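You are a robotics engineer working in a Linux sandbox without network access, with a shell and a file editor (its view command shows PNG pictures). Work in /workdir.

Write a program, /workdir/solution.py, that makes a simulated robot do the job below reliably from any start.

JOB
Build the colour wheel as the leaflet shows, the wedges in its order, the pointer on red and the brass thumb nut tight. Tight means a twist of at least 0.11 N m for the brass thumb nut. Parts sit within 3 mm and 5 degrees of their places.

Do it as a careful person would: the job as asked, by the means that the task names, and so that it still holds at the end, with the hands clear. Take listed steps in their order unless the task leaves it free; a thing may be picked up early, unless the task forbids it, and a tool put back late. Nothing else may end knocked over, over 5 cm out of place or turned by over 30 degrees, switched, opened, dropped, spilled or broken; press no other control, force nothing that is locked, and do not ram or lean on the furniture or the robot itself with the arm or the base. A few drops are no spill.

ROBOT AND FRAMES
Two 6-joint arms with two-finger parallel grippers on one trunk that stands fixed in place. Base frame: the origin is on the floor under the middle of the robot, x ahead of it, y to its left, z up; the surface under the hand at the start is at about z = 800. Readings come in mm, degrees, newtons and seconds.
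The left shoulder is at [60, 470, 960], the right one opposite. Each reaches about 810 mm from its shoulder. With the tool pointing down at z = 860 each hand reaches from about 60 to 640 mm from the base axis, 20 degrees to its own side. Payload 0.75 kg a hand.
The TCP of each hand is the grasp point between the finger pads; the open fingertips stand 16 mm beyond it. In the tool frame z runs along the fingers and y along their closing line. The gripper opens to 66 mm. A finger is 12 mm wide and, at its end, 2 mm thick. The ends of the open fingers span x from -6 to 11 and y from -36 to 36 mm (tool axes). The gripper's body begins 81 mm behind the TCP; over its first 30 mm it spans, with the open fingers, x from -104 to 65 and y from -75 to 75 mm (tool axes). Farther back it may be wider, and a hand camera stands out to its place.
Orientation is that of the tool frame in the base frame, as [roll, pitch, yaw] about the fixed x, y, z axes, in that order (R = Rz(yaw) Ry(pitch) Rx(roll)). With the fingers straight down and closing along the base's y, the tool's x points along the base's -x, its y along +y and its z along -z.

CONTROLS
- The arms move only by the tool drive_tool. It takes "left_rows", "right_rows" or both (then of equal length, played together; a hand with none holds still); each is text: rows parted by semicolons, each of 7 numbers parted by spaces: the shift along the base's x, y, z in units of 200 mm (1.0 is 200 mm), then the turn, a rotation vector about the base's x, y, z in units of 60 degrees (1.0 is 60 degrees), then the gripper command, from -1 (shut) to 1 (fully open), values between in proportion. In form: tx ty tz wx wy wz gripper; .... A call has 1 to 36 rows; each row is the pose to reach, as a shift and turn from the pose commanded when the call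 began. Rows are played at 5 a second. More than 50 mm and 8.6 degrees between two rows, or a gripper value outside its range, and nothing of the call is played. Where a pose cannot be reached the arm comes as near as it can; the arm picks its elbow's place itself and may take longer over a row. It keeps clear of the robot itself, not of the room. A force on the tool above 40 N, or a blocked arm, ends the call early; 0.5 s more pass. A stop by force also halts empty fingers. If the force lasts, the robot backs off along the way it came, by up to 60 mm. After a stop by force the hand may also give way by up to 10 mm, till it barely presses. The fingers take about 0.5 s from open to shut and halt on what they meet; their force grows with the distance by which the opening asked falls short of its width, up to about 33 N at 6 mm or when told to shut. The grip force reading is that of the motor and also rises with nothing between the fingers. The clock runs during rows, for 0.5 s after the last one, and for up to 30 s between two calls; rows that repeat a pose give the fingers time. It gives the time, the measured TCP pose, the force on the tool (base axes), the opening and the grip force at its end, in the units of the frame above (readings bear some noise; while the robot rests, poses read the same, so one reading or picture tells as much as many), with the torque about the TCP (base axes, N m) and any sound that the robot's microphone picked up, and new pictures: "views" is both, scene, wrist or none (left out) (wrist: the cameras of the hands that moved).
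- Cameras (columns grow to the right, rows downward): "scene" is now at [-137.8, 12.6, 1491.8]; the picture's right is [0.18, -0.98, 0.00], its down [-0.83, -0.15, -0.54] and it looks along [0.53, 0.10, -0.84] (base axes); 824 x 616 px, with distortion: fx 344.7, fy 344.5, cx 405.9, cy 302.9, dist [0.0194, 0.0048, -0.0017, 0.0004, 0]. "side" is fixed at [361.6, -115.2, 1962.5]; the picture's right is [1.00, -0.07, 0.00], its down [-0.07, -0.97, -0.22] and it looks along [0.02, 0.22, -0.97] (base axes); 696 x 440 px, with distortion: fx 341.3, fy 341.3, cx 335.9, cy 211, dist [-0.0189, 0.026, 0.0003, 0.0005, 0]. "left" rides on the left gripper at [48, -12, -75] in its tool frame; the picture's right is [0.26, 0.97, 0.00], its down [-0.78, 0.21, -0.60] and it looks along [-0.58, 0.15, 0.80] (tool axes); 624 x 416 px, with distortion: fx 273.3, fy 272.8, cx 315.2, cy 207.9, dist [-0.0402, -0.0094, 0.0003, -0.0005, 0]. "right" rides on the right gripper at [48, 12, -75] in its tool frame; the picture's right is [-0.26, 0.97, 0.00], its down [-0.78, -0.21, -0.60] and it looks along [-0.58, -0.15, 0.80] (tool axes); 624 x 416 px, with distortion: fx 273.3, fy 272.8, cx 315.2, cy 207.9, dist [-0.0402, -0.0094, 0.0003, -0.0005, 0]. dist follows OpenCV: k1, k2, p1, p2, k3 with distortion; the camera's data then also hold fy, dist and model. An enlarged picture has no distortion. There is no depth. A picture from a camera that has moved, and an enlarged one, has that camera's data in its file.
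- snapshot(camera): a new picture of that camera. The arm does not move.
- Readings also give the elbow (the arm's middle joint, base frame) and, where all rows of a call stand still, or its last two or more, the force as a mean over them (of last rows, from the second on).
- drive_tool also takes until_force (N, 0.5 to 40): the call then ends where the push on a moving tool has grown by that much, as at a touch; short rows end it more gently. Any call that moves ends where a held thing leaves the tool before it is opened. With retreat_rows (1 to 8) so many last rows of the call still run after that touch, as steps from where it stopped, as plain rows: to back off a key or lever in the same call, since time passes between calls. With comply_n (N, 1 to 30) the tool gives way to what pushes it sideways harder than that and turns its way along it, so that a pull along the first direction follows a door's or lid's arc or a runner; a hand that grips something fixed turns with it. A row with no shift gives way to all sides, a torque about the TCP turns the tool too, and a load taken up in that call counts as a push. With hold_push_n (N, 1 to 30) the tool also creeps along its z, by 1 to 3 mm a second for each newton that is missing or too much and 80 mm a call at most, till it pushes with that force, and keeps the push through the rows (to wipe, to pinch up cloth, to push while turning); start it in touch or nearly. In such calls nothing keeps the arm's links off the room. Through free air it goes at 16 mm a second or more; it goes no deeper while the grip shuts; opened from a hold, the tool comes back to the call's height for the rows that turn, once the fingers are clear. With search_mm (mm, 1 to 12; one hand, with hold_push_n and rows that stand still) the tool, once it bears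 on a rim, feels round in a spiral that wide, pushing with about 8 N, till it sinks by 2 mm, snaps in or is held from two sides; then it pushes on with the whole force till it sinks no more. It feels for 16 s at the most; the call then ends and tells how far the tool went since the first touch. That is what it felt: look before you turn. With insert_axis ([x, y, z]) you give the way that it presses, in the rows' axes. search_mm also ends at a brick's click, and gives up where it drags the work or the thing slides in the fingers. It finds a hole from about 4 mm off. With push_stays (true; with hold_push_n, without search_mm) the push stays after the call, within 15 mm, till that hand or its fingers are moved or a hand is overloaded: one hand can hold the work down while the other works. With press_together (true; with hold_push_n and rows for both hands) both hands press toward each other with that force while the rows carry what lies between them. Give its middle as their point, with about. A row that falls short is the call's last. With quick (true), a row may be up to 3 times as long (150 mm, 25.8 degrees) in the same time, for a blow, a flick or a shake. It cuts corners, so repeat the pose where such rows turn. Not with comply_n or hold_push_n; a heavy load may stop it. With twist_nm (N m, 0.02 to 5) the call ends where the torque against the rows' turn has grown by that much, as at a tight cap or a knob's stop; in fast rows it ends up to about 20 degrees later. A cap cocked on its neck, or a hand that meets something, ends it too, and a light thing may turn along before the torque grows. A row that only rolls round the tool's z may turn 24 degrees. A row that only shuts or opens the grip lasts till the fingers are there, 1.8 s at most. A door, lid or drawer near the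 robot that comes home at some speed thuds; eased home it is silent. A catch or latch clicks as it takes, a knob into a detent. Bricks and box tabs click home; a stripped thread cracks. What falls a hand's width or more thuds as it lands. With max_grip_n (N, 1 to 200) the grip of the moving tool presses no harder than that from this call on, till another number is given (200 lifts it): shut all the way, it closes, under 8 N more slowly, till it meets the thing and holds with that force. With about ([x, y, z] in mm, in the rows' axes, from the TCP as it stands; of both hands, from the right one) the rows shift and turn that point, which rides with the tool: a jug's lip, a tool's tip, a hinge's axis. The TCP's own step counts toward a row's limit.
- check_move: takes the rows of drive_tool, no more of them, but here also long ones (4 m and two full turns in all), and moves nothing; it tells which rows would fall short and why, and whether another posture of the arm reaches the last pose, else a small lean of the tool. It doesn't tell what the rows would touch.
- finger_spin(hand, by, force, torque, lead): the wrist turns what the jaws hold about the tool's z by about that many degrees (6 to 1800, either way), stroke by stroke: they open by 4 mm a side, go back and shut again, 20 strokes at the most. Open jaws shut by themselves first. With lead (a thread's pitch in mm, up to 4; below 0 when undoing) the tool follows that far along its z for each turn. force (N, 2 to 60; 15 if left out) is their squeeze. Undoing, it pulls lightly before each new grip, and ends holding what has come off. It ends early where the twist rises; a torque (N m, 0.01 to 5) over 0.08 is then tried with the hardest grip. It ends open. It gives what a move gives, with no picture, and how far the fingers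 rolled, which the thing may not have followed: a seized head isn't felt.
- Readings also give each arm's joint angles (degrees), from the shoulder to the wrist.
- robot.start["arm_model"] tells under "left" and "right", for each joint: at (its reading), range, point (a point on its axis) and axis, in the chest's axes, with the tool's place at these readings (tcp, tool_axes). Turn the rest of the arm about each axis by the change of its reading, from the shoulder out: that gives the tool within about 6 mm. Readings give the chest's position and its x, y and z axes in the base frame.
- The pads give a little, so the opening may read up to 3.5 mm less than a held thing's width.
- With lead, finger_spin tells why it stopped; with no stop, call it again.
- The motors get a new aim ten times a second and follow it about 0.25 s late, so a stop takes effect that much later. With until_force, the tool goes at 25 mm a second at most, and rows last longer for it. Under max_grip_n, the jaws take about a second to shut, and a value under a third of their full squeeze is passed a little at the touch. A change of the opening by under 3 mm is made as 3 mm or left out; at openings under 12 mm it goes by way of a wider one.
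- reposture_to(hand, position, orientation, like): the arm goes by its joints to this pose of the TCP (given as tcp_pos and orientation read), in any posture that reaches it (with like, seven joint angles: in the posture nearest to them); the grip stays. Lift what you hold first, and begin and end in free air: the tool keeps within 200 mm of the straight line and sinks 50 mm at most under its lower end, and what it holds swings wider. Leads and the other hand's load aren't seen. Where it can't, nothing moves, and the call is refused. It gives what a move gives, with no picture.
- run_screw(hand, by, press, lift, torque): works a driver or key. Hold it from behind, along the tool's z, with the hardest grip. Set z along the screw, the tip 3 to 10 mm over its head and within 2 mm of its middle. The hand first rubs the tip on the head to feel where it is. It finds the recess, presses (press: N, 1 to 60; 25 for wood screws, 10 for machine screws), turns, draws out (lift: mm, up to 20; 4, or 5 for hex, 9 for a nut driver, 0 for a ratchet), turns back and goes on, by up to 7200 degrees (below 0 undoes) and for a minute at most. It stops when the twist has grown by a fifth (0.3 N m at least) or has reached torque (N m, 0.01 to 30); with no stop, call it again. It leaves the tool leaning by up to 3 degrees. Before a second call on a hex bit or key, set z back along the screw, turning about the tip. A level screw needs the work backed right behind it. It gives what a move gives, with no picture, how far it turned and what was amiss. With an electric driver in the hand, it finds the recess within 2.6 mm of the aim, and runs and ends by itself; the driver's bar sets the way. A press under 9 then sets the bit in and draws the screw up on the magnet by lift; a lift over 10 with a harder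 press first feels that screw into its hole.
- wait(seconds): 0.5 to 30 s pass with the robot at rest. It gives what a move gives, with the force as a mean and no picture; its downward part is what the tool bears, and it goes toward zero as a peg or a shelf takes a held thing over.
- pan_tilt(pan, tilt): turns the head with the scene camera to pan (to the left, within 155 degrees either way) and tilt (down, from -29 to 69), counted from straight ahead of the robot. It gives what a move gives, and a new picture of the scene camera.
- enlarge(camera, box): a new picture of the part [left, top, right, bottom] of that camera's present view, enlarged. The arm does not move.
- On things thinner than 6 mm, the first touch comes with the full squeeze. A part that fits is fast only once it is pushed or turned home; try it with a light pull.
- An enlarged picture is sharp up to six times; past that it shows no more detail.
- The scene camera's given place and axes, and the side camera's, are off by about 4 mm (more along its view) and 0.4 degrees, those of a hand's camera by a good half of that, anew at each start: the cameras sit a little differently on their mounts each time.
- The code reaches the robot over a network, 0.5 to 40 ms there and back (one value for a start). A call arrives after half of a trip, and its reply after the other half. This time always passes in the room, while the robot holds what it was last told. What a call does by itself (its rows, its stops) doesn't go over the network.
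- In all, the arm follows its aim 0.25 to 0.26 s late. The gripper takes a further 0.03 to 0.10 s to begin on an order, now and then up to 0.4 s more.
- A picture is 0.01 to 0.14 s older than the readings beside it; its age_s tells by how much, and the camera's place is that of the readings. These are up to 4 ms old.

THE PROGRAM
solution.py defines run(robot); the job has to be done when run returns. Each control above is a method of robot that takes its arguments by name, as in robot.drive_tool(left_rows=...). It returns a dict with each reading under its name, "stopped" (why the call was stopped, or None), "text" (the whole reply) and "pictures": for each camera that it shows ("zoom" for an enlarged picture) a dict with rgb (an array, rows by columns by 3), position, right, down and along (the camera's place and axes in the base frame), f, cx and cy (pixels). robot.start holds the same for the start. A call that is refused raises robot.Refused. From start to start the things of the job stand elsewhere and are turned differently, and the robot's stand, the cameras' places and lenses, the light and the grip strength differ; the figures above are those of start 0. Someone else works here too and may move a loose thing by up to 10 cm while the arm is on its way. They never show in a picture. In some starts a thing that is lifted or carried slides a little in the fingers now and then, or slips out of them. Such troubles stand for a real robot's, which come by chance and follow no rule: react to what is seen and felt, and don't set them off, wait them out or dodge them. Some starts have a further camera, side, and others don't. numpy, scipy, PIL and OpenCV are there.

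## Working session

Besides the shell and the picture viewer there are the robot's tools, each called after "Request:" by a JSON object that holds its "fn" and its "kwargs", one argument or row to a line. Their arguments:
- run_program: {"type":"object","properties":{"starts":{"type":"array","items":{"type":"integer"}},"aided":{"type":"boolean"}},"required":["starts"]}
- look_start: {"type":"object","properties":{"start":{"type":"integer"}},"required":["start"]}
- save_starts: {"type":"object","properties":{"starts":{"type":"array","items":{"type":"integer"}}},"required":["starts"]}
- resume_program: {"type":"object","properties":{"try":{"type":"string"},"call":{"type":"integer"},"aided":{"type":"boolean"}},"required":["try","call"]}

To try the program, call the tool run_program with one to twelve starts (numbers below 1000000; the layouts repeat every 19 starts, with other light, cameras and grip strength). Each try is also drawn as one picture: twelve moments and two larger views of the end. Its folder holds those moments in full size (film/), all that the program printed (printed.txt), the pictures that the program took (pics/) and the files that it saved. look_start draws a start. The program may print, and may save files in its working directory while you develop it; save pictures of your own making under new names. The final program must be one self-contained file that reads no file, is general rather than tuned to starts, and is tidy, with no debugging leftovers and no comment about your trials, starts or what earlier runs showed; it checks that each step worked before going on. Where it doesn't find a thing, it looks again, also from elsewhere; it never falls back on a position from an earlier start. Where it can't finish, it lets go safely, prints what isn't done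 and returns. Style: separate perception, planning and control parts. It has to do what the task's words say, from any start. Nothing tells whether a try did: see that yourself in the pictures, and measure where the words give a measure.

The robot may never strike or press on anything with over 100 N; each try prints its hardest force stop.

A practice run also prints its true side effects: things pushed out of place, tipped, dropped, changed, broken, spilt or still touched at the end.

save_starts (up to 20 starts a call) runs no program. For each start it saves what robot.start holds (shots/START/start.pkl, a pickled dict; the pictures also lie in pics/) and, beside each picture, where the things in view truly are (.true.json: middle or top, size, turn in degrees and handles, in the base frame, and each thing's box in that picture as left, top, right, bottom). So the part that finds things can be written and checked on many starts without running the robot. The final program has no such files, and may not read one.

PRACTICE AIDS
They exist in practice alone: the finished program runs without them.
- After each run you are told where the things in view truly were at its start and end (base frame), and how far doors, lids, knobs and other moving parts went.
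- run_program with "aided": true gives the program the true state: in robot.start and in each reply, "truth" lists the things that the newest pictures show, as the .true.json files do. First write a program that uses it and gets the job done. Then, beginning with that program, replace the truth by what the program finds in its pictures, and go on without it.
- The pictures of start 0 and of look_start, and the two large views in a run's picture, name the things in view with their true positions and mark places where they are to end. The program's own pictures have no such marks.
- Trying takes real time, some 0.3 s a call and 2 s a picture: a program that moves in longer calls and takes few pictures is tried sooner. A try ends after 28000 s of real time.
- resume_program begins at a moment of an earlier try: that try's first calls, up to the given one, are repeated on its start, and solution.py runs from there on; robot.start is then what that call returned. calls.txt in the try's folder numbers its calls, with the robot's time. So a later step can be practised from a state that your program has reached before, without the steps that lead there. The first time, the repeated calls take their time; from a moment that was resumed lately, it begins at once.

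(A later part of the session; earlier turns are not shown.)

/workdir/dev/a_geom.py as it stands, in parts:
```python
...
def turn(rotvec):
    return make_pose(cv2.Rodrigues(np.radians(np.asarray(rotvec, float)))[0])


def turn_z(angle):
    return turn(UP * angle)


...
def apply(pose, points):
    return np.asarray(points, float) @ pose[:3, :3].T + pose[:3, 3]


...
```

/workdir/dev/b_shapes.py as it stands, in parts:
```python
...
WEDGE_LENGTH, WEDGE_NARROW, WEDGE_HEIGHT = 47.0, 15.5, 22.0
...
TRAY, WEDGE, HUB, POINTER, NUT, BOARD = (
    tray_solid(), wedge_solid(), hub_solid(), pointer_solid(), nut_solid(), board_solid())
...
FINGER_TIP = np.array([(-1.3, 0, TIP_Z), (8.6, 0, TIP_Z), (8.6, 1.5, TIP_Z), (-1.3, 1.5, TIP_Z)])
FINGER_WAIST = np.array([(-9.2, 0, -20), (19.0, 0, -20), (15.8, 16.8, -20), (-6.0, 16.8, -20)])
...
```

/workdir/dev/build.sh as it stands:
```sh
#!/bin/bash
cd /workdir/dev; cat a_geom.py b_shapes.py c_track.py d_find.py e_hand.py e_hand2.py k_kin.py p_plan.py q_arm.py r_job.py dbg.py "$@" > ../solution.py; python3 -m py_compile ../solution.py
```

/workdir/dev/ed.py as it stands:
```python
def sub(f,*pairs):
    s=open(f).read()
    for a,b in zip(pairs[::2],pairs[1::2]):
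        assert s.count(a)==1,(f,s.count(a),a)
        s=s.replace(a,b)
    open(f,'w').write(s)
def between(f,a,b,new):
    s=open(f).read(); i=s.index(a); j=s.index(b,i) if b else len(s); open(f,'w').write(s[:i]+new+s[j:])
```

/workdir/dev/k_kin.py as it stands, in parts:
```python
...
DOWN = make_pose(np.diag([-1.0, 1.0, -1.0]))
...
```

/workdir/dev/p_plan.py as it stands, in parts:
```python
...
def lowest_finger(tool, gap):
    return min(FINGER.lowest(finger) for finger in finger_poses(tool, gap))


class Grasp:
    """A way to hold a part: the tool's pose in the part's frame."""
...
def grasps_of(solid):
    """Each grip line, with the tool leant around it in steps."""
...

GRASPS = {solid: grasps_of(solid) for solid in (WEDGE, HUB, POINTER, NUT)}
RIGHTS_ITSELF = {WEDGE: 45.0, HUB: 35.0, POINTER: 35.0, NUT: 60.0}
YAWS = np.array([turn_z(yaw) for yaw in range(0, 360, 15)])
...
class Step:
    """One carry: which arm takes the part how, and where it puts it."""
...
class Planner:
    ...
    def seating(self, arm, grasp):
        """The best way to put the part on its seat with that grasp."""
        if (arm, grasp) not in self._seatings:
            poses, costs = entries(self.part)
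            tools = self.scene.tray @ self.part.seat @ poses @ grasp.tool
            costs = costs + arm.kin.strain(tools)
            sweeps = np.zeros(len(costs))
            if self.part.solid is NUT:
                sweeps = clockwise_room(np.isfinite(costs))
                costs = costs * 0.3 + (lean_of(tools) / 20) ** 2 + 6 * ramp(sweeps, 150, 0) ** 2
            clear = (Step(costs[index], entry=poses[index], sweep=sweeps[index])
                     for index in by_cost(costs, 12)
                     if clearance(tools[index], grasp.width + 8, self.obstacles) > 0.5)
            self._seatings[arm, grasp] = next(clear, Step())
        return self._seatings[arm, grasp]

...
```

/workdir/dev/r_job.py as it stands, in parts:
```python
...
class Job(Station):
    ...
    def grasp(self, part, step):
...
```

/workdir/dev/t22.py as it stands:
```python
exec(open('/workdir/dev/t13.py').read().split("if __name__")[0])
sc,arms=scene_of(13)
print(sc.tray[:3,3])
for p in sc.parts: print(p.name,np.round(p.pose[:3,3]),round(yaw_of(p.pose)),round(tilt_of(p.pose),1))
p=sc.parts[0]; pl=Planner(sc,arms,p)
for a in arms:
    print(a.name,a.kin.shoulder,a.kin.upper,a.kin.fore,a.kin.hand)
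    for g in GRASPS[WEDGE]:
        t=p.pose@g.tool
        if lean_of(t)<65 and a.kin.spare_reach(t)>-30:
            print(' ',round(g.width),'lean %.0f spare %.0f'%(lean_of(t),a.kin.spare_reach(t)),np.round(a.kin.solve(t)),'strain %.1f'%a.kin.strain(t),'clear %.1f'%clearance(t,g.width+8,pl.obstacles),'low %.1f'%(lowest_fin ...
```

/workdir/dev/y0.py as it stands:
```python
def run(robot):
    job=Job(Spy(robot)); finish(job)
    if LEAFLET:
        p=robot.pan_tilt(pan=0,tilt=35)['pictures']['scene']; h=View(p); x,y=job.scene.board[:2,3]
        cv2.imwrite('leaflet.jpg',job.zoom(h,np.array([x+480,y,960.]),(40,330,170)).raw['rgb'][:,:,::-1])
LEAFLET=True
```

```bash
cd /workdir/dev; cat c_track.py d_find.py
```

```text
# =============================================================================
# Perception: pictures, colours, and fitting solids to them
# =============================================================================

HUES = {"red": (-8, 10), "orange": (16, 33), "yellow": (44, 64), "green": (85, 125),
        "teal": (155, 190), "blue": (212, 232), "purple": (255, 295), "pink": (-42, -14),
        "nut": (34, 50)}


def ramp(value, zero, one):
    return np.clip((value - zero) / (one - zero), 0.0, 1.0)


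def likeness(image, name):
    """From 0 to 1, how well each pixel's colour suits the named part."""
    hue, saturation, value = cv2.split(cv2.cvtColor(image / 255.0, cv2.COLOR_RGB2HSV))
    if name == "hub":
        return ramp(saturation, 0.38, 0.22) * ramp(value, 0.10, 0.25)
    if name == "pointer":
        return ramp(saturation, 0.40, 0.22) * ramp(value, 0.15, 0.60)
    low, high = HUES[name]
    off = np.abs(wrap(hue - (low + high) / 2)) - (high - low) / 2
    suits = ramp(off, 7.0, 0.0) * ramp(value, 0.04, 0.10)
    if name == "orange":
        excess = image[..., 0] - image[..., 1]
        return suits * np.maximum(ramp(excess, 42, 66), ramp(excess / (image[..., 0] + 8), .33, .45))
    if name == "nut":
        glare = ramp(value, 0.74, 0.86) * np.maximum(ramp(off, 22.0, 15.0), ramp(saturation, 0.15, 0.08))
        return np.maximum(suits * ramp(saturation, 0.50, 0.72), 0.6 * glare)
    return suits * ramp(saturation, *((0.28, 0.50) if name == "yellow" else (0.12, 0.26)))


class View:
    """A picture with its camera."""

    def __init__(self, picture):
        self.image = cv2.GaussianBlur(picture["rgb"].astype(np.float32), (0, 0), 0.7)
        self.height, self.width = self.image.shape[:2]
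        red, green, blue = cv2.split(np.log(self.image + 25.0))
        self.tones = cv2.merge([(red + green + blue) / 3, 1.8 * (red - green), 1.3 * (blue - green)])
        axes = np.column_stack([picture["right"], picture["down"], picture["along"]])
        self.pose = make_pose(Rotation.from_matrix(axes).as_matrix(), picture["position"])
        self.focal = np.array([picture["f"], picture.get("fy", picture["f"])], float)
        self.centre = np.array([picture["cx"], picture["cy"]], float)
        self.dist = np.array(picture.get("dist", np.zeros(5)), float)
        self.covers = []
        self._likeness, self._steps = {}, {}

    @property
    def eye(self):
        return self.pose[:3, 3]

    def seen_from(self, frame):
        """The same picture, with all places counted in another frame."""
        view, back = copy.copy(self), inverse(frame)
        view.pose = back @ self.pose
        view.covers = [(solid, back @ pose) for solid, pose in self.covers]
        return view

    def box(self, points):
        """A box in the picture, of the picture's own shape, that holds these points."""
        size = np.array([self.width, self.height])
        pixels = np.clip(self.project(points), 0, size)
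        half = size * np.clip((np.ptp(pixels, axis=0) / size).max(), 1 / 6, 1.0) / 2
        middle = np.clip((pixels.min(axis=0) + pixels.max(axis=0)) / 2, half, size - half)
        return [int(round(v)) for v in (*(middle - half), *(middle + half))]

    def project(self, points):
        points = (np.atleast_2d(points) - self.eye) @ self.pose[:3, :3]
        xy = points[:, :2] / np.maximum(points[:, 2:], 1.0)
        if self.dist.any():
            k1, k2, p1, p2, k3 = self.dist
            x, y = xy.T
            r2 = np.minimum(x * x + y * y, 2.8)
            xy = (xy * (1 + r2 * (k1 + r2 * (k2 + r2 * k3)))[:, None]
                  + np.column_stack([2 * p1 * x * y + p2 * (r2 + 2 * x * x),
                                     2 * p2 * x * y + p1 * (r2 + 2 * y * y)]))
        return xy * self.focal + self.centre

    def rays(self, pixels):
        matrix = np.diag([*self.focal, 1.0])
        matrix[:2, 2] = self.centre
        xy = cv2.undistortPoints(np.array(pixels, float).reshape(-1, 1, 2), matrix, self.dist)[:, 0]
        return unit(raised(xy, 1.0) @ self.pose[:3, :3].T)

    def on_level(self, pixels, z):
        """The points at height z that these pixels show."""
        rays = self.rays(pixels)
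        return self.eye + rays * ((z - self.eye[2]) / np.minimum(rays[:, 2], -1e-3))[:, None]

    def scale(self, point):
        """Pixels to the millimetre at a point."""
        return self.focal[0] / max((point - self.eye) @ self.pose[:3, 2], 20.0)

    def inside(self, pixels, margin=3):
        return np.all((pixels >= margin) & (pixels < [self.width - margin, self.height - margin]),
                      axis=-1)

    def hidden(self, points, covers):
        hidden = np.zeros(len(points), bool)
        for solid, pose in self.covers + list(covers):
            local = inverse(pose)
            hidden |= solid.hides(apply(local, self.eye), apply(local, points),
                                  1.3 if solid is WEDGE else 0.9)
        return hidden

    def likeness(self, name):
        if name not in self._likeness:
            self._likeness[name] = likeness(self.image, name).astype(np.float32)
        return self._likeness[name]

    def steps(self, slack):
        """For each of eight directions, how clearly an edge runs across it near each pixel."""
        if slack not in self._steps:
            tones = cv2.GaussianBlur(self.tones, (0, 0), 0.8)
            dx, dy = (cv2.Sobel(tones, cv2.CV_32F, *order) / 8 for order in ((1, 0), (0, 1)))
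            xx, xy, yy = ((a * b).sum(axis=2) for a, b in ((dx, dx), (dx, dy), (dy, dy)))
            kernel = cv2.getStructuringElement(cv2.MORPH_ELLIPSE, (2 * slack + 1,) * 2)
            self._steps[slack] = []
            for c, s in circle(1.0, 16)[:8]:
                along = np.maximum(c * c * xx + 2 * c * s * xy + s * s * yy, 0)
                step = np.sqrt(along) - 1.5 * np.sqrt(np.maximum(xx + yy - along, 0))
                step = np.maximum(step, 0).astype(np.float32)
                step = cv2.dilate(step / (step + 0.04), kernel)
                self._steps[slack].append(cv2.GaussianBlur(step, (0, 0), 0.5 * slack + 0.3))
        return self._steps[slack]


def sample(image, pixels):
    pixels = pixels.astype(np.float32)
    return cv2.remap(image, pixels[..., 0], pixels[..., 1], cv2.INTER_LINEAR,
                     borderMode=cv2.BORDER_REPLICATE)


class Model:
    """Solids that are fixed to each other, each with its colour's name and its pose."""

    def __init__(self, members, covers=()):
        self.members, self.covers = members, list(covers)

    def visible(self, view, pose):
        """For each member: its name, its visible edges, their pixels and outward normals."""
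        placed = [(solid, pose @ local) for _, solid, local in self.members]
        for i, (name, solid, _) in enumerate(self.members):
            edges = solid.edges(apply(inverse(placed[i][1]), view.eye)).moved(placed[i][1])
            others = [other for j, other in enumerate(placed) if j != i]
            edges = edges.only(view.inside(view.project(edges.points))
                               & ~view.hidden(edges.points, self.covers + others))
            if len(edges.points):
                pixels = view.project(edges.points)
                run = unit(view.project(edges.points + 0.1 * edges.tangents) - pixels)
                normals = np.column_stack([run[:, 1], -run[:, 0]])
                out = view.project(edges.points + 0.1 * edges.outward) - pixels
                normals *= np.where(np.sum(out * normals, axis=1) < 0, -1, 1)[:, None]
                yield name, edges, pixels, normals


def model_of(part, covers=()):
    return Model([(part.name, part.solid, np.eye(4))], covers)


def slide_search(view, model, poses, window, slack):
    """Shift each pose in the picture to where edges and colour agree; best first."""
    steps, results = view.steps(slack), []
    size = 2 * window + 1
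    for pose in poses:
        total, count = np.zeros((size, size), np.float32), 0
        for name, edges, pixels, normals in model.visible(view, pose):
            bins = np.round(np.arctan2(normals[:, 1], normals[:, 0]) / (np.pi / 8)).astype(int) % 8
            stride = max(1, len(pixels) // 80)
            for i in range(0, len(pixels), stride):
                patch = window_of(steps[bins[i]], pixels[i], size)
                if name and edges.kinds[i] == OUTLINE:
                    colour, depth = view.likeness(name), (slack + 2.5) * normals[i]
                    inner = window_of(colour, pixels[i] - depth, size)
                    outer = window_of(colour, pixels[i] + depth, size)
                    patch = 0.6 * patch + 0.5 * inner - 0.3 * outer
                total += stride * patch
                count += stride
        if count >= 12:
            row, column = np.unravel_index(total.argmax(), total.shape)
            middle = np.clip(view.project(pose[:3, 3])[0], 0, [view.width, view.height])
            before, after = view.rays([middle, middle + [column - window, row - window]])
            moved = pose.copy()
            moved[:3, 3] += (after - before) * np.linalg.norm(pose[:3, 3] - view.eye)
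            results.append((total.max() / (count + 10), moved))
    return sorted(results, key=lambda result: -result[0])


def window_of(image, pixel, size):
    return cv2.getRectSubPix(image, (size, size), (round(pixel[0]), round(pixel[1])))


def nearest_edges(view, name, kinds, pixels, normals, reach):
    """Along each normal, the offset of the most likely edge, and its strength."""
    offsets = np.arange(-np.ceil(reach) - 2.5, np.ceil(reach) + 2.6, 0.5)
    line = pixels[:, None] + offsets[None, :, None] * normals[:, None]
    tones = sample(view.tones, line)
    change = tones[:, 7:-3] - tones[:, 3:-7]
    change[..., 0] *= np.where(kinds == OUTLINE, 0.7, 1.5)[:, None]
    strength = np.linalg.norm(change, axis=2)
    darkening = (kinds == RIM) | (kinds == HOLE)
    if darkening.any():
        bright = sample(view.image, line).sum(axis=2)
        drop = (bright[:, 3:-7] - bright[:, 7:-3]) / (bright.max(axis=1, keepdims=True) + 60)
        strength[darkening] = 1.5 * np.maximum(drop[darkening], 0)
    merit = strength / (strength + 0.25)
    if name:
        colour = sample(view.likeness(name), line)
        inner, outer = colour[:, :-10], colour[:, 10:]
        merit *= np.where((kinds == OUTLINE)[:, None], (0.35 + 0.65 * inner) * (1 - 0.6 * outer),
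                          np.where((kinds == CREASE)[:, None],
                                   0.35 + 0.65 * np.minimum(inner, outer), 1.0))
    offsets = offsets[5:-5]
    peak = np.zeros(strength.shape, bool)
    peak[:, 1:-1] = (strength[:, 1:-1] >= strength[:, :-2]) & (strength[:, 1:-1] > strength[:, 2:])
    merit *= peak * np.exp(-0.5 * (offsets / reach) ** 2)
    best, rows = np.clip(merit.argmax(axis=1), 1, len(offsets) - 2), np.arange(len(pixels))
    before, at, after = (strength[rows, best + step] for step in (-1, 0, 1))
    fine = 0.25 * (before - after) / np.minimum(before - 2 * at + after, -1e-6)
    return offsets[best] + np.clip(fine, -0.3, 0.3), at * peak[rows, best]


class Fit:
    """A fitted pose, with the share of its visible edges that the picture bears out."""

    def __init__(self, pose, support=0.0, count=0, spread=None):
        self.pose, self.support, self.count = pose, support, count
        self.spread = np.full(6, np.inf) if spread is None else spread


def refine(view, model, pose, reach, prior, sigma):
    """Pull the model's edges onto the picture's, held by a prior pose of that spread."""
    fit = Fit(pose)
    for reach in [max(reach * share, 2.0) for share in (1, 0.8, 0.6, 0.45, 0.3, 0.2)] + [2.0]:
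        found = [(edges.points, pixels, normals,
                  *nearest_edges(view, name, edges.kinds, pixels, normals, reach))
                 for name, edges, pixels, normals in model.visible(view, pose)]
        if not found:
            return Fit(pose)
        points, pixels, normals, offsets, strength = map(np.concatenate, zip(*found))
        slope = np.column_stack([np.sum((view.project(points + 0.1 * axis) - pixels) * normals, 1)
                                 for axis in np.eye(3)]) / 0.1
        jacobian = np.hstack([slope, np.radians(np.cross(points - pose[:3, 3], slope))])
        trust = ramp(strength, 0.04, 0.16)
        pull, firmness = np.concatenate(difference(prior, pose)), 1.0 / np.square(sigma)
        step, tolerance = np.zeros(6), max(0.6, reach / 4)
        for _ in range(5):
            misfit = (offsets - jacobian @ step) / tolerance
            weights = trust / (1 + misfit ** 2) ** 2 / (2 * tolerance) ** 2
            normal = jacobian.T @ (weights[:, None] * jacobian) + np.diag(firmness)
            step = np.linalg.solve(normal, jacobian.T @ (weights * offsets) + firmness * pull)
        pose = shift(step[:3]) @ turn_about(pose[:3, 3], step[3:]) @ pose
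        agree = trust * ramp(np.abs(offsets - jacobian @ step), 1.6, 0.6)
        fit = Fit(pose, agree.mean(), int(agree.sum()), np.sqrt(np.diag(np.linalg.inv(normal))))
    return fit


def colour_share(view, part, pose):
    """How much of the part's outline has the part's colour just inside it, and not outside."""
    for name, edges, pixels, normals in model_of(part).visible(view, pose):
        outline = edges.kinds == OUTLINE
        if outline.any():
            depths = np.array([-2.0, -1.0, 1.5]) * max(view.scale(pose[:3, 3]), 2.0)
            line = pixels[outline, None] + depths[None, :, None] * normals[outline, None]
            deep, shallow, outer = sample(view.likeness(name), line).T
            return float(np.mean(np.maximum(deep, shallow) - 0.5 * outer))
    return 0.0


# =============================================================================
# Perception: finding the tray and the parts
# =============================================================================

def attitudes(part, thorough):
    """Orientations in which a loose part may be lying."""
    if part.solid is NUT:
        rings = ((0, 1), (25, 6), (50, 10), (75, 14), (100, 14), (135, 8), (180, 1))
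        return [turn(tilt * heading(a)) for tilt, count in rings
                for a in np.arange(count) * 360.0 / count]
    if part.solid is HUB:
        rings = ((0, 1), (20, 6), (45, 8), (90, 12)) if thorough else ((0, 1), (18, 6))
        return [turn(tilt * heading(a)) for tilt, count in rings
                for a in np.arange(count) * 360.0 / count]
    if part.solid is POINTER:
        tips = [turn([roll, 0, 0]) for roll in ((0, 28, -28, 90) if thorough else (0, 28, -28))]
        return [turn_z(yaw) @ tip for yaw in range(0, 360, 6) for tip in tips]
    tips = [np.eye(4)]
    if thorough:
        tips += [turn(25 * heading(a)) for a in range(0, 360, 90)]
        tips += [turn([0, 90, 0]), turn([0, -90, 0]), turn([90, 0, 0]) @ turn_z(-22.5)]
    return [turn_z(yaw) @ tip for yaw in range(0, 360, 10) for tip in tips]


def blobs(view, part, count):
    """Pixels around which there is a patch of the part's colour, of about its size."""
    size = {NUT: 9.0, POINTER: 9.0, HUB: 15.0, WEDGE: 16.0}[part.solid]
    middle = view.on_level([view.width / 2, view.height / 2], BOARD_Z)[0]
    size = min(size * view.scale(middle), 40.0)
    colour = cv2.resize(view.likeness(part.name), None, fx=0.25, fy=0.25,
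                        interpolation=cv2.INTER_AREA)
    score = (cv2.GaussianBlur(colour, (0, 0), size / 4)
             - 1.2 * cv2.GaussianBlur(colour, (0, 0), 2.5 * size / 4))
    peaks = (score == cv2.dilate(score, np.ones((2 * int(size / 4) + 3,) * 2))) & (score > 0.04)
    pixels = np.argwhere(peaks)[np.argsort(-score[peaks]), ::-1] * 4 + 1.5
    if not len(pixels):
        return []
    places = view.on_level(pixels, BOARD_Z + 10)
    within = (np.all((places[:, :2] > WORK_AREA[0]) & (places[:, :2] < WORK_AREA[1]), axis=1)
              & ~view.hidden(places, []))
    return list(pixels[within][:count])


def merit_of(view, part, fit):
    """One figure, from 0 to 1, for how surely the fit shows the part."""
    share = ramp(colour_share(view, part, fit.pose), 0.0, 0.55)
    return fit.support * share * ramp(fit.count, 8, 30)


def upright(part, pose):
    """The same solid, with its z turned up where its symmetry allows."""
    if part.solid is not NUT and pose[2, 2] < 0:
        pose = pose @ turn([180, 0, 0])
    return shift(pose[:3, 3]) @ turn(swing(UP, pose[:3, 2])) if part.round else pose


def best_fit(view, part, guesses, window, sigma, covers=(), keep=4):
    """Search around the guesses and refine the most promising; gives the merit and the fit."""
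    model, best = model_of(part, covers), (0.0, Fit(guesses[0]))
    scale = view.scale(guesses[0][:3, 3])
    slack = int(np.clip(round(1.2 * scale), 1, 4))
    for _, pose in slide_search(view, model, guesses, int(window * scale) + 1, slack)[:keep]:
        fit = refine(view, model, pose, 3.0 * slack + 1, pose, sigma)
        merit = merit_of(view, part, fit)
        if merit > best[0]:
            best = merit, fit
    best[1].pose = upright(part, best[1].pose)
    return best


def lying(view, part, pixel, attitude, level):
    """The pose in that attitude which rests on the level and shows at the pixel."""
    return shift(view.on_level(pixel, level - part.solid.lowest(attitude))[0]) @ attitude


def detect(view, part, scene, thorough=False):
    """Look for a part anywhere in the picture; gives the merit and the fit."""
    best = (0.0, None)
    for pixel in blobs(view, part, 6 if thorough else 4):
        level = BOARD_Z
        for _ in range(2):
            level = scene.level_at(view.on_level(pixel, level + 10)[0])
        guesses = [lying(view, part, pixel, attitude, level) for attitude in attitudes(part, thorough)]
        found = best_fit(view, part, guesses, 28 if part.solid is POINTER else 16,
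                         [30, 30, 5, 12, 12, 12], keep=8 if thorough else 4)
        best = max(best, found, key=lambda result: result[0])
        if best[0] > 0.72:
            break
    return best


def detect_tray(view):
    """Find the tray by the pattern of its pale walls, as seen from straight above."""
    step, z = 2.0, BOARD_Z + PLATE + WALL
    xs, ys = (np.arange(low - 100, high + 100, step) for low, high in WORK_AREA.T)
    grid = np.stack(np.meshgrid(xs, ys, [z], indexing="ij"), axis=-1).reshape(-1, 3)
    pixels = view.project(grid).reshape(len(xs), len(ys), 2)
    above = sample(view.tones[..., 0], pixels)
    above = (above - cv2.GaussianBlur(above, (0, 0), 4)).clip(-0.3, 0.3) * view.inside(pixels)
    best = (-np.inf, None)
    for yaw in range(-21, 22, 3):
        pattern = np.zeros((105, 105), np.float32)
        for point in apply(turn_z(yaw), TRAY.points - 1.5 * TRAY.second) / step + 52:
            pattern[int(round(point[0])), int(round(point[1]))] = 1
        pattern = cv2.GaussianBlur(pattern, (0, 0), 0.8) - cv2.GaussianBlur(pattern, (0, 0), 4)
        score = cv2.matchTemplate(above.astype(np.float32), pattern, cv2.TM_CCORR)
        i, j = np.unravel_index(score.argmax(), score.shape)
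        if score.max() > best[0]:
            best = score.max(), shift(xs[i + 52], ys[j + 52], z - WALL) @ turn_z(yaw)
    return best[1]


def flattened(pose, z):
    return shift(*pose[:2, 3], z) @ turn_z(yaw_of(levelled(pose)))


def fit_flat(view, model, pose, window, turns):
    """Fit something that lies flat at a known height, anywhere in a window around a pose."""
    scale, z = view.scale(pose[:3, 3]), pose[2, 3]
    found = slide_search(view, model, [pose @ turn_z(yaw) for yaw in turns], int(window * scale) + 1, 2)
    guesses = [shift(view.on_level(view.project(guess[:3, 3]), z)[0] - guess[:3, 3]) @ guess
               for _, guess in found[:3]]
    fits = [refine(view, model, guess, 9, guess, [9, 9, 4, 1, 1, 5]) for guess in guesses + [pose]]
    return max(fits, key=lambda fit: fit.support)
```

```bash
cd /workdir/dev; python3 - <<'E'
exec(open('ed.py').read())
sub('p_plan.py','''GRASPS = {solid: grasps_of(solid) for solid in (WEDGE, HUB, POINTER, NUT)}
''','''def slant_grasps():
    """Grips on a wedge's slanting sides, which hold by friction alone and only serve to fetch it."""
    width = 2 * WEDGE_NARROW + WEDGE_LENGTH * np.tan(np.pi / 8)
    fingers = np.linspace(FINGER_TIP, FINGER_WAIST, 37).reshape(-1, 3)
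    grasps = []
    for yaw, lean in itertools.product((0, 180), range(-45, 46, 5)):
        tool = turn_z(yaw) @ DOWN @ turn([0, lean, 0])
        tool[2, 3] = -1.5 - lowest_finger(tool, width)
        points = apply(tool, fingers)
        tool[0, 3] = -points[points[:, 2] < WEDGE_HEIGHT / 2, 0].max()
        grasps.append(Grasp(tool, width, 6.0))
    return grasps


GRASPS = {solid: grasps_of(solid) for solid in (WEDGE, HUB, POINTER, NUT)}
GRASPS[WEDGE] += slant_grasps()
''','''        if (arm, grasp) not in self._seatings:
''','''        if self.part.solid is WEDGE and abs(grasp.tool[1, 1]) > 0.5:
            return Step()
        if (arm, grasp) not in self._seatings:
''')
E
python3 t22.py | tail -30; python3 t13.py 13; ./build.sh y0.py
```

```text
[516. -30. 824.]
red [ 646. -192.  818.] -154 5.0
orange [423. 160. 820.] 13 0.0
yellow [568. 230. 820.] -10 0.0
green [ 471. -180.  820.] 170 0.0
teal [643. 123. 821.] 89 1.0
blue [ 471. -325.  820.] 86 0.0
purple [500. 218. 820.] -177 0.0
pink [ 566. -178.  820.] 170 0.0
hub [487. 311. 823.] -18 0.0
pointer [ 551. -418.  814.] 96 0.0
nut [642. 282. 814.] -90 90.0
left [ 60.1 470.2 959.9] 305.80459447169864 300.00156666257595 199.81641574205076
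right [  60.1 -469.8  959.9] 305.83307538590395 299.96759825021104 199.71745041432914
  50 lean 11 spare -14 [ 25.  84.   0.   2.  86. 179.] strain inf clear 27.2 low 10.2 inf
  50 lean 16 spare 3 [ 25.  79.  11.   3.  75. 179.] strain inf clear 26.1 low 10.1 inf
  50 lean 21 spare 20 [ 25.  70.  29.   3.  61. 178.] strain inf clear 25.0 low 10.0 12.973096377864444
  50 lean 26 spare 36 [ 25.  65.  40.   3.  50. 178.] strain inf clear 24.0 low 9.9 10.602818690542863
  50 lean 31 spare 51 [ 25.  62.  48.   4.  40. 177.] strain inf clear 13.2 low 9.7 10.57341439417858
  50 lean 36 spare 65 [ 25.  60.  54.   5.  31. 176.] strain inf clear 7.5 low 9.5 10.602960393128487
  50 lean 41 spare 77 [ 25.  59.  58.   7.  22. 174.] strain inf clear 0.3 low 9.2 inf
  50 lean 41 spare 69 [25. 60. 55.  6. 24. -5.] strain 2.3 clear 17.3 low 9.0 9.273859266490659
  50 lean 36 spare 56 [25. 62. 50.  5. 33. -4.] strain 1.5 clear 18.8 low 9.3 8.410002390104342
  50 lean 31 spare 42 [25. 64. 43.  4. 42. -3.] strain 1.2 clear 20.2 low 9.5 8.07097367410683
  50 lean 26 spare 27 [25. 68. 35.  3. 52. -2.] strain 1.2 clear 23.2 low 9.7 8.030890683311773
  50 lean 21 spare 12 [25. 73. 22.  3. 64. -2.] strain 2.6 clear 23.9 low 9.9 9.325246235033536
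  50 lean 16 spare -5 [25. 84.  0.  2. 81. -1.] strain inf clear 24.8 low 10.0 inf
  50 lean 11 spare -23 [25. 84.  0.  2. 86. -1.] strain inf clear 25.9 low 10.2 inf
13 [516. -30.] red:r26>15*t15 r30>32(4.3) ora:l0>0*r35>36(3.3) yel:l0>0*r30>31(2.5) gre:r0>4(1.6) tea:l34>20*t15 l30>31(2.3) blu:r20>21(1.2) pur:l25>25(2.7) pin:r35>35*l30>31(2.5) hub:l30>30(2.4) poi:r20>20(1.3) nut:l19>45*t60 r30>30(4.5) sw105 5s
```

Request:
{"fn": "run_program", "kwargs": {
  "starts": [13,23,38,1,12,16]
}}

```text
start 13: the program ran to its end; ended at 731 s after 413 calls; force stops 0; side effects: none; picture: runs/018_start13/film.png
truly, at the start (base frame, mm): colour wheel base middle [516.0, -30.0, 843.0], turned -90.0 degrees; red wedge middle [646.0, -192.0, 818.0], turned -154.0 degrees; orange wedge middle [423.0, 160.0, 820.0], turned 13.0 degrees; yellow wedge middle [568.0, 230.0, 820.0], turned -10.0 degrees; green wedge middle [471.0, -180.0, 820.0], turned 170.0 degrees; teal wedge middle [643.0, 123.0, 821.0], turned 89.0 degrees; blue wedge middle [471.0, -325.0, 820.0], turned 86.0 degrees; purple wedge middle [500.0, 218.0, 820.0], turned -177.0 degrees; pink wedge middle [566.0, -178.0, 820.0], turned 170.0 degrees; grey hub middle [487.0, 311.0, 823.0], turned -18.0 degrees; white pointer middle [549.0, -402.0, 814.0], turned 6.0 degrees; brass thumb nut middle [639.0, 282.0, 814.0], turned -72.0 degrees; colour wheel work board middle [516.0, -30.0, 804.0], turned -90.0 degrees
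truly, at the end (base frame, mm): colour wheel base middle [521.0, 27.0, 843.0], turned -90.0 degrees; red wedge middle [588.0, 27.0, 835.0], turned 0.0 degrees; orange wedge middle [584.0, 331.0, 820.0], turned -58.0 degrees; yellow wedge middle [568.0, 230.0, 820.0], turned -10.0 degrees; green wedge middle [471.0, -180.0, 820.0], turned 170.0 degrees; teal wedge middle [643.0, 123.0, 821.0], turned 89.0 degrees; blue wedge middle [471.0, -325.0, 820.0], turned 86.0 degrees; purple wedge middle [500.0, 220.0, 820.0], turned -179.0 degrees; pink wedge middle [566.0, -178.0, 820.0], turned 170.0 degrees; grey hub middle [487.0, 311.0, 823.0], turned -18.0 degrees; white pointer middle [549.0, -402.0, 814.0], turned 6.0 degrees; brass thumb nut middle [639.0, 282.0, 814.0], turned -72.0 degrees
Trying again: the fingers missed the red
Trying again: the fingers missed the red
Trying again: the fingers missed the red
Trying again: the fingers missed the red
Trying again: the fingers missed the red
Trying again: the right arm stopped early: stopped in row 2 (right hand): the held thing left the tool; the commanded pose is now the measured one
Trying again: the red is not held so that it reaches its place
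undone ['put on the orange', 'put on the yellow', 'put on the green', 'put on the teal', 'put on the blue', 'put on the purple', 'put on the pink', 'put on the hub', 'put on the pointer', 'put on the nut', 'tighten the nut']

start 23: the program ran to its end; ended at 1411 s after 759 calls; force stops 0; side effects: none; picture: runs/018_start23/film.png
truly, at the start (base frame, mm): colour wheel base middle [516.0, -30.0, 843.0], turned -90.0 degrees; red wedge middle [540.0, -448.0, 816.0], turned 34.0 degrees; orange wedge middle [437.0, 134.0, 820.0], turned -78.0 degrees; yellow wedge middle [639.0, 118.0, 821.0], turned 87.0 degrees; green wedge middle [471.0, -180.0, 820.0], turned 170.0 degrees; teal wedge middle [539.0, 129.0, 820.0], turned 0.0 degrees; blue wedge middle [421.0, -358.0, 820.0], turned 37.0 degrees; purple wedge middle [471.0, 230.0, 820.0], turned -10.0 degrees; pink wedge middle [566.0, -178.0, 820.0], turned 170.0 degrees; grey hub middle [625.0, 358.0, 823.0], turned 41.0 degrees; white pointer middle [629.0, -339.0, 814.0], turned 164.0 degrees; brass thumb nut middle [641.0, 266.0, 812.0], turned -64.0 degrees; colour wheel work board middle [516.0, -30.0, 804.0], turned -90.0 degrees
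truly, at the end (base frame, mm): colour wheel base middle [506.0, -37.0, 843.0], turned -102.0 degrees; red wedge middle [571.0, -51.0, 835.0], turned -12.0 degrees; orange wedge middle [542.0, -93.0, 835.0], turned -58.0 degrees; yellow wedge middle [492.0, -102.0, 835.0], turned -102.0 degrees; green wedge middle [450.0, -73.0, 835.0], turned -147.0 degrees; teal wedge middle [441.0, -23.0, 835.0], turned 168.0 degrees; blue wedge middle [471.0, 19.0, 835.0], turned 123.0 degrees; purple wedge middle [520.0, 28.0, 835.0], turned 78.0 degrees; pink wedge middle [562.0, -2.0, 835.0], turned 33.0 degrees; grey hub middle [507.0, -37.0, 838.0], turned 37.0 degrees; white pointer middle [522.0, -41.0, 857.0], turned -102.0 degrees; brass thumb nut middle [506.0, -37.0, 871.0], turned -165.0 degrees
The green does not sit in its place.
Trying again: the hub did not go all the way down
Trying again: the hub has slid in the fingers
Trying again: the hub did not go all the way down
Trying again: the hub did not go all the way down
Trying again: the fingers missed the pointer
Trying again: the fingers missed the pointer
Trying again: the fingers missed the pointer
Trying again: the nut is not in the fingers as it should be
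Trying again: the right arm stopped early: stopped in row 5 (right hand): the held thing left the tool; the commanded pose is now the measured one
undone []

start 38: the program ran to its end; ended at 845 s after 469 calls; force stops 0; side effects: none; picture: runs/018_start38/film.png
truly, at the start (base frame, mm): colour wheel base middle [407.0, 76.0, 843.0], turned -90.0 degrees; red wedge middle [498.0, -176.0, 820.0], turned -82.0 degrees; orange wedge middle [362.0, 232.0, 820.0], turned 180.0 degrees; yellow wedge middle [316.0, 469.0, 820.0], turned 45.0 degrees; green wedge middle [361.0, -73.0, 820.0], turned 170.0 degrees; teal wedge middle [500.0, 341.0, 820.0], turned 18.0 degrees; blue wedge middle [400.0, -336.0, 818.0], turned -177.0 degrees; purple wedge middle [380.0, 365.0, 820.0], turned -25.0 degrees; pink wedge middle [513.0, -98.0, 820.0], turned -110.0 degrees; grey hub middle [468.0, 249.0, 823.0], turned -62.0 degrees; white pointer middle [359.0, -240.0, 814.0], turned 106.0 degrees; brass thumb nut middle [528.0, 435.0, 812.0], turned -152.0 degrees; colour wheel work board middle [407.0, 76.0, 804.0], turned -90.0 degrees
truly, at the end (base frame, mm): colour wheel base middle [394.0, 77.0, 843.0], turned -98.0 degrees; red wedge middle [460.0, 68.0, 835.0], turned -8.0 degrees; orange wedge middle [435.0, 24.0, 835.0], turned -53.0 degrees; yellow wedge middle [386.0, 11.0, 835.0], turned -98.0 degrees; green wedge middle [342.0, 37.0, 835.0], turned -143.0 degrees; teal wedge middle [329.0, 87.0, 835.0], turned 172.0 degrees; blue wedge middle [354.0, 131.0, 835.0], turned 127.0 degrees; purple wedge middle [404.0, 143.0, 835.0], turned 82.0 degrees; pink wedge middle [448.0, 118.0, 835.0], turned 37.0 degrees; grey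 hub middle [395.0, 77.0, 838.0], turned -70.0 degrees; white pointer middle [410.0, 75.0, 857.0], turned -98.0 degrees; brass thumb nut middle [394.0, 77.0, 871.0], turned 58.0 degrees
Trying again: the left arm stopped early: stopped in row 10 (left hand): the held thing left the tool; the commanded pose is now the measured one
A part has slipped from the fingers.
Trying again: the nut is not on the post
undone []

start 1: the program ran to its end; ended at 954 s after 510 calls; force stops 0; side effects: none; picture: runs/018_start1/film.png
truly, at the start (base frame, mm): colour wheel base middle [516.0, -130.0, 843.0], turned -90.0 degrees; red wedge middle [590.0, -386.0, 820.0], turned 45.0 degrees; orange wedge middle [424.0, 38.0, 820.0], turned 87.0 degrees; yellow wedge middle [641.0, 124.0, 821.0], turned 107.0 degrees; green wedge middle [481.0, -295.0, 820.0], turned -15.0 degrees; teal wedge middle [576.0, 48.0, 820.0], turned -87.0 degrees; blue wedge middle [434.0, -401.0, 820.0], turned -142.0 degrees; purple wedge middle [508.0, 239.0, 820.0], turned 51.0 degrees; pink wedge middle [584.0, -287.0, 820.0], turned 15.0 degrees; grey hub middle [420.0, 212.0, 823.0], turned -179.0 degrees; white pointer middle [561.0, -540.0, 810.0], turned -104.0 degrees; brass thumb nut middle [638.0, 203.0, 812.0], turned -66.0 degrees; colour wheel work board middle [516.0, -130.0, 804.0], turned -90.0 degrees
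truly, at the end (base frame, mm): colour wheel base middle [505.0, -128.0, 843.0], turned -102.0 degrees; red wedge middle [570.0, -141.0, 835.0], turned -12.0 degrees; orange wedge middle [542.0, -183.0, 835.0], turned -57.0 degrees; yellow wedge middle [491.0, -193.0, 835.0], turned -102.0 degrees; green wedge middle [449.0, -164.0, 835.0], turned -147.0 degrees; teal wedge middle [440.0, -114.0, 835.0], turned 168.0 degrees; blue wedge middle [469.0, -71.0, 835.0], turned 123.0 degrees; purple wedge middle [519.0, -62.0, 835.0], turned 78.0 degrees; pink wedge middle [561.0, -91.0, 835.0], turned 34.0 degrees; grey hub middle [505.0, -128.0, 838.0], turned -132.0 degrees; white pointer middle [521.0, -131.0, 857.0], turned -102.0 degrees; brass thumb nut middle [505.0, -128.0, 871.0], turned -87.0 degrees
Trying again: the right arm stopped early: stopped in row 9 (right hand): the held thing left the tool; the commanded pose is now the measured one
A part has slipped from the fingers.
undone []

start 12: the program ran to its end; ended at 1822 s after 1624 calls; force stops 0; side effects: none; picture: runs/018_start12/film.png
truly, at the start (base frame, mm): colour wheel base middle [466.0, -30.0, 843.0], turned -90.0 degrees; red wedge middle [396.0, -295.0, 820.0], turned 31.0 degrees; orange wedge middle [372.0, 125.0, 820.0], turned -57.0 degrees; yellow wedge middle [384.0, 240.0, 820.0], turned 22.0 degrees; green wedge middle [452.0, -194.0, 820.0], turned 15.0 degrees; teal wedge middle [473.0, 182.0, 820.0], turned -20.0 degrees; blue wedge middle [403.0, -391.0, 820.0], turned 175.0 degrees; purple wedge middle [368.0, 353.0, 820.0], turned -20.0 degrees; pink wedge middle [582.0, -195.0, 820.0], turned -88.0 degrees; grey hub middle [558.0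, 356.0, 823.0], turned -118.0 degrees; white pointer middle [588.0, -307.0, 812.0], turned 179.0 degrees; brass thumb nut middle [584.0, 173.0, 815.0], turned 159.0 degrees; colour wheel work board middle [466.0, -30.0, 804.0], turned -90.0 degrees
truly, at the end (base frame, mm): colour wheel base middle [474.0, 38.0, 843.0], turned -120.0 degrees; red wedge middle [532.0, 4.0, 835.0], turned -31.0 degrees; orange wedge middle [491.0, -27.0, 835.0], turned -75.0 degrees; yellow wedge middle [441.0, -20.0, 835.0], turned -120.0 degrees; green wedge middle [410.0, 21.0, 835.0], turned -165.0 degrees; teal wedge middle [417.0, 72.0, 835.0], turned 150.0 degrees; blue wedge middle [457.0, 103.0, 835.0], turned 105.0 degrees; purple wedge middle [508.0, 96.0, 835.0], turned 60.0 degrees; pink wedge middle [539.0, 55.0, 835.0], turned 15.0 degrees; grey hub middle [474.0, 38.0, 838.0], turned 33.0 degrees; white pointer middle [488.0, 30.0, 857.0], turned -121.0 degrees; brass thumb nut middle [474.0, 38.0, 871.0], turned 163.0 degrees
to be seen
Trying again: the base is not to be seen
Trying again: the base is not to be seen
Trying again: the base is not to be seen
Trying again: the base is not to be seen
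Trying again: the base is not to be seen
Trying again: the base is not to be seen
Trying again: the base is not to be seen
Trying again: the base is not to be seen
Trying again: the base is not to be seen
Trying again: the base is not to be seen
Trying again: the base is not to be seen
Trying again: the base is not to be seen
Trying again: the base is not to be seen
Trying again: the base is not to be seen
Trying again: the base is not to be seen
Trying again: the base is not to be seen
Trying again: the base is not to be seen
Trying again: the base is not to be seen
Trying again: the base is not to be seen
Trying again: the base is not to be seen
Trying again: the base is not to be seen
Trying again: the base is not to be seen
Trying again: the base is not to be seen
Trying again: the base is not to be seen
Trying again: the base is not to be seen
Trying again: the base is not to be seen
Trying again: the base is not to be seen
Trying again: the base is not to be seen
Trying again: the base is not to be seen
Trying again: the base is not to be seen
Trying again: the base is not to be seen
Trying again: the base is not to be seen
Trying again: the base is not to be seen
Trying again: the base is not to be seen
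Trying again: the base is not to be seen
Trying again: the base is not to be seen
Trying again: the base is not to be seen
Trying again: the base is not to be seen
Trying again: the base is not to be seen
Trying again: the base is not to be seen
Trying again: the base is not to be seen
Trying again: the base is not to be seen
Trying again: the base is not to be seen
Trying again: the base is not to be seen
Trying again: the base is not to be seen
Trying again: the base is not to be seen
Trying again: the base is not to be seen
Trying again: the base is not to be seen
Trying again: the base is not to be seen
Trying again: the base is not to be seen
Trying again: the base is not to be seen
Trying again: the base is not to be seen
Trying again: the base is not to be seen
Trying again: the base is not to be seen
Trying again: the base is not to be seen
Trying again: the base is not to be seen
undone ['put on the red', 'put on the orange', 'put on the yellow', 'put on the green', 'put on the teal', 'put on the blue', 'put on the purple', 'put on the pink', 'turn the pointer to red']

start 16: the program ran to its end; ended at 1519 s after 855 calls; force stops 0; side effects: none; picture: runs/018_start16/film.png
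truly, at the start (base frame, mm): colour wheel base middle [466.0, 20.0, 843.0], turned -90.0 degrees; red wedge middle [471.0, -390.0, 818.0], turned 76.0 degrees; orange wedge middle [421.0, 175.0, 820.0], turned 180.0 degrees; yellow wedge middle [552.0, 276.0, 820.0], turned 18.0 degrees; green wedge middle [421.0, -130.0, 820.0], turned 170.0 degrees; teal wedge middle [495.0, 193.0, 820.0], turned 81.0 degrees; blue wedge middle [382.0, -296.0, 820.0], turned 146.0 degrees; purple wedge middle [380.0, 265.0, 820.0], turned 13.0 degrees; pink wedge middle [516.0, -128.0, 820.0], turned 170.0 degrees; grey hub middle [471.0, 380.0, 823.0], turned -110.0 degrees; white pointer middle [547.0, -401.0, 811.0], turned -169.0 degrees; brass thumb nut middle [389.0, 366.0, 817.0], turned -8.0 degrees; colour wheel work board middle [466.0, 20.0, 804.0], turned -90.0 degrees
truly, at the end (base frame, mm): colour wheel base middle [442.0, 22.0, 843.0], turned -113.0 degrees; red wedge middle [503.0, -4.0, 835.0], turned -23.0 degrees; orange wedge middle [468.0, -40.0, 835.0], turned -68.0 degrees; yellow wedge middle [417.0, -39.0, 835.0], turned -113.0 degrees; green wedge middle [381.0, -3.0, 835.0], turned -158.0 degrees; teal wedge middle [381.0, 48.0, 835.0], turned 157.0 degrees; blue wedge middle [417.0, 84.0, 835.0], turned 112.0 degrees; purple wedge middle [468.0, 83.0, 835.0], turned 67.0 degrees; pink wedge middle [505.0, 47.0, 835.0], turned 22.0 degrees; grey hub middle [443.0, 22.0, 838.0], turned 64.0 degrees; white pointer middle [457.0, 16.0, 857.0], turned -113.0 degrees; brass thumb nut middle [442.0, 22.0, 871.0], turned -70.0 degrees
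Trying again: the left arm stopped early: left hand out of reach, approached as far as the arm can
Trying again: the base is not where it was
Trying again: the base is not where it was
Trying again: the base is not where it was
Trying again: the base is not where it was
Trying again: the base is not where it was
Trying again: the base is not where it was
Trying again: the base is not where it was
Trying again: the base is not where it was
Trying again: the base is not where it was
Trying again: the base is not where it was
Trying again: the base is not where it was
Trying again: the base is not where it was
Trying again: the base is not where it was
Trying again: the base is not where it was
Trying again: the base is not where it was
Trying again: the base is not where it was
Trying again: the base is not where it was
Trying again: the base is not where it was
Trying again: the base is not where it was
Trying again: the base is not where it was
Trying again: the base is not where it was
Trying again: the base is not where it was
Trying again: the base is not where it was
Trying again: the base is not where it was
Trying again: the base is not where it was
Trying again: the base is not where it was
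Trying again: the base is not where it was
Trying again: the base is not where it was
Trying again: the base is not where it was
Trying again: the base is not where it was
Trying again: the base is not where it was
Trying again: the base is not where it was
Trying again: the base is not where it was
Trying again: the base is not where it was
Trying again: the base is not where it was
Trying again: the base is not where it was
Trying again: the base is not where it was
Trying again: the base is not where it was
undone ['tighten the nut']
```

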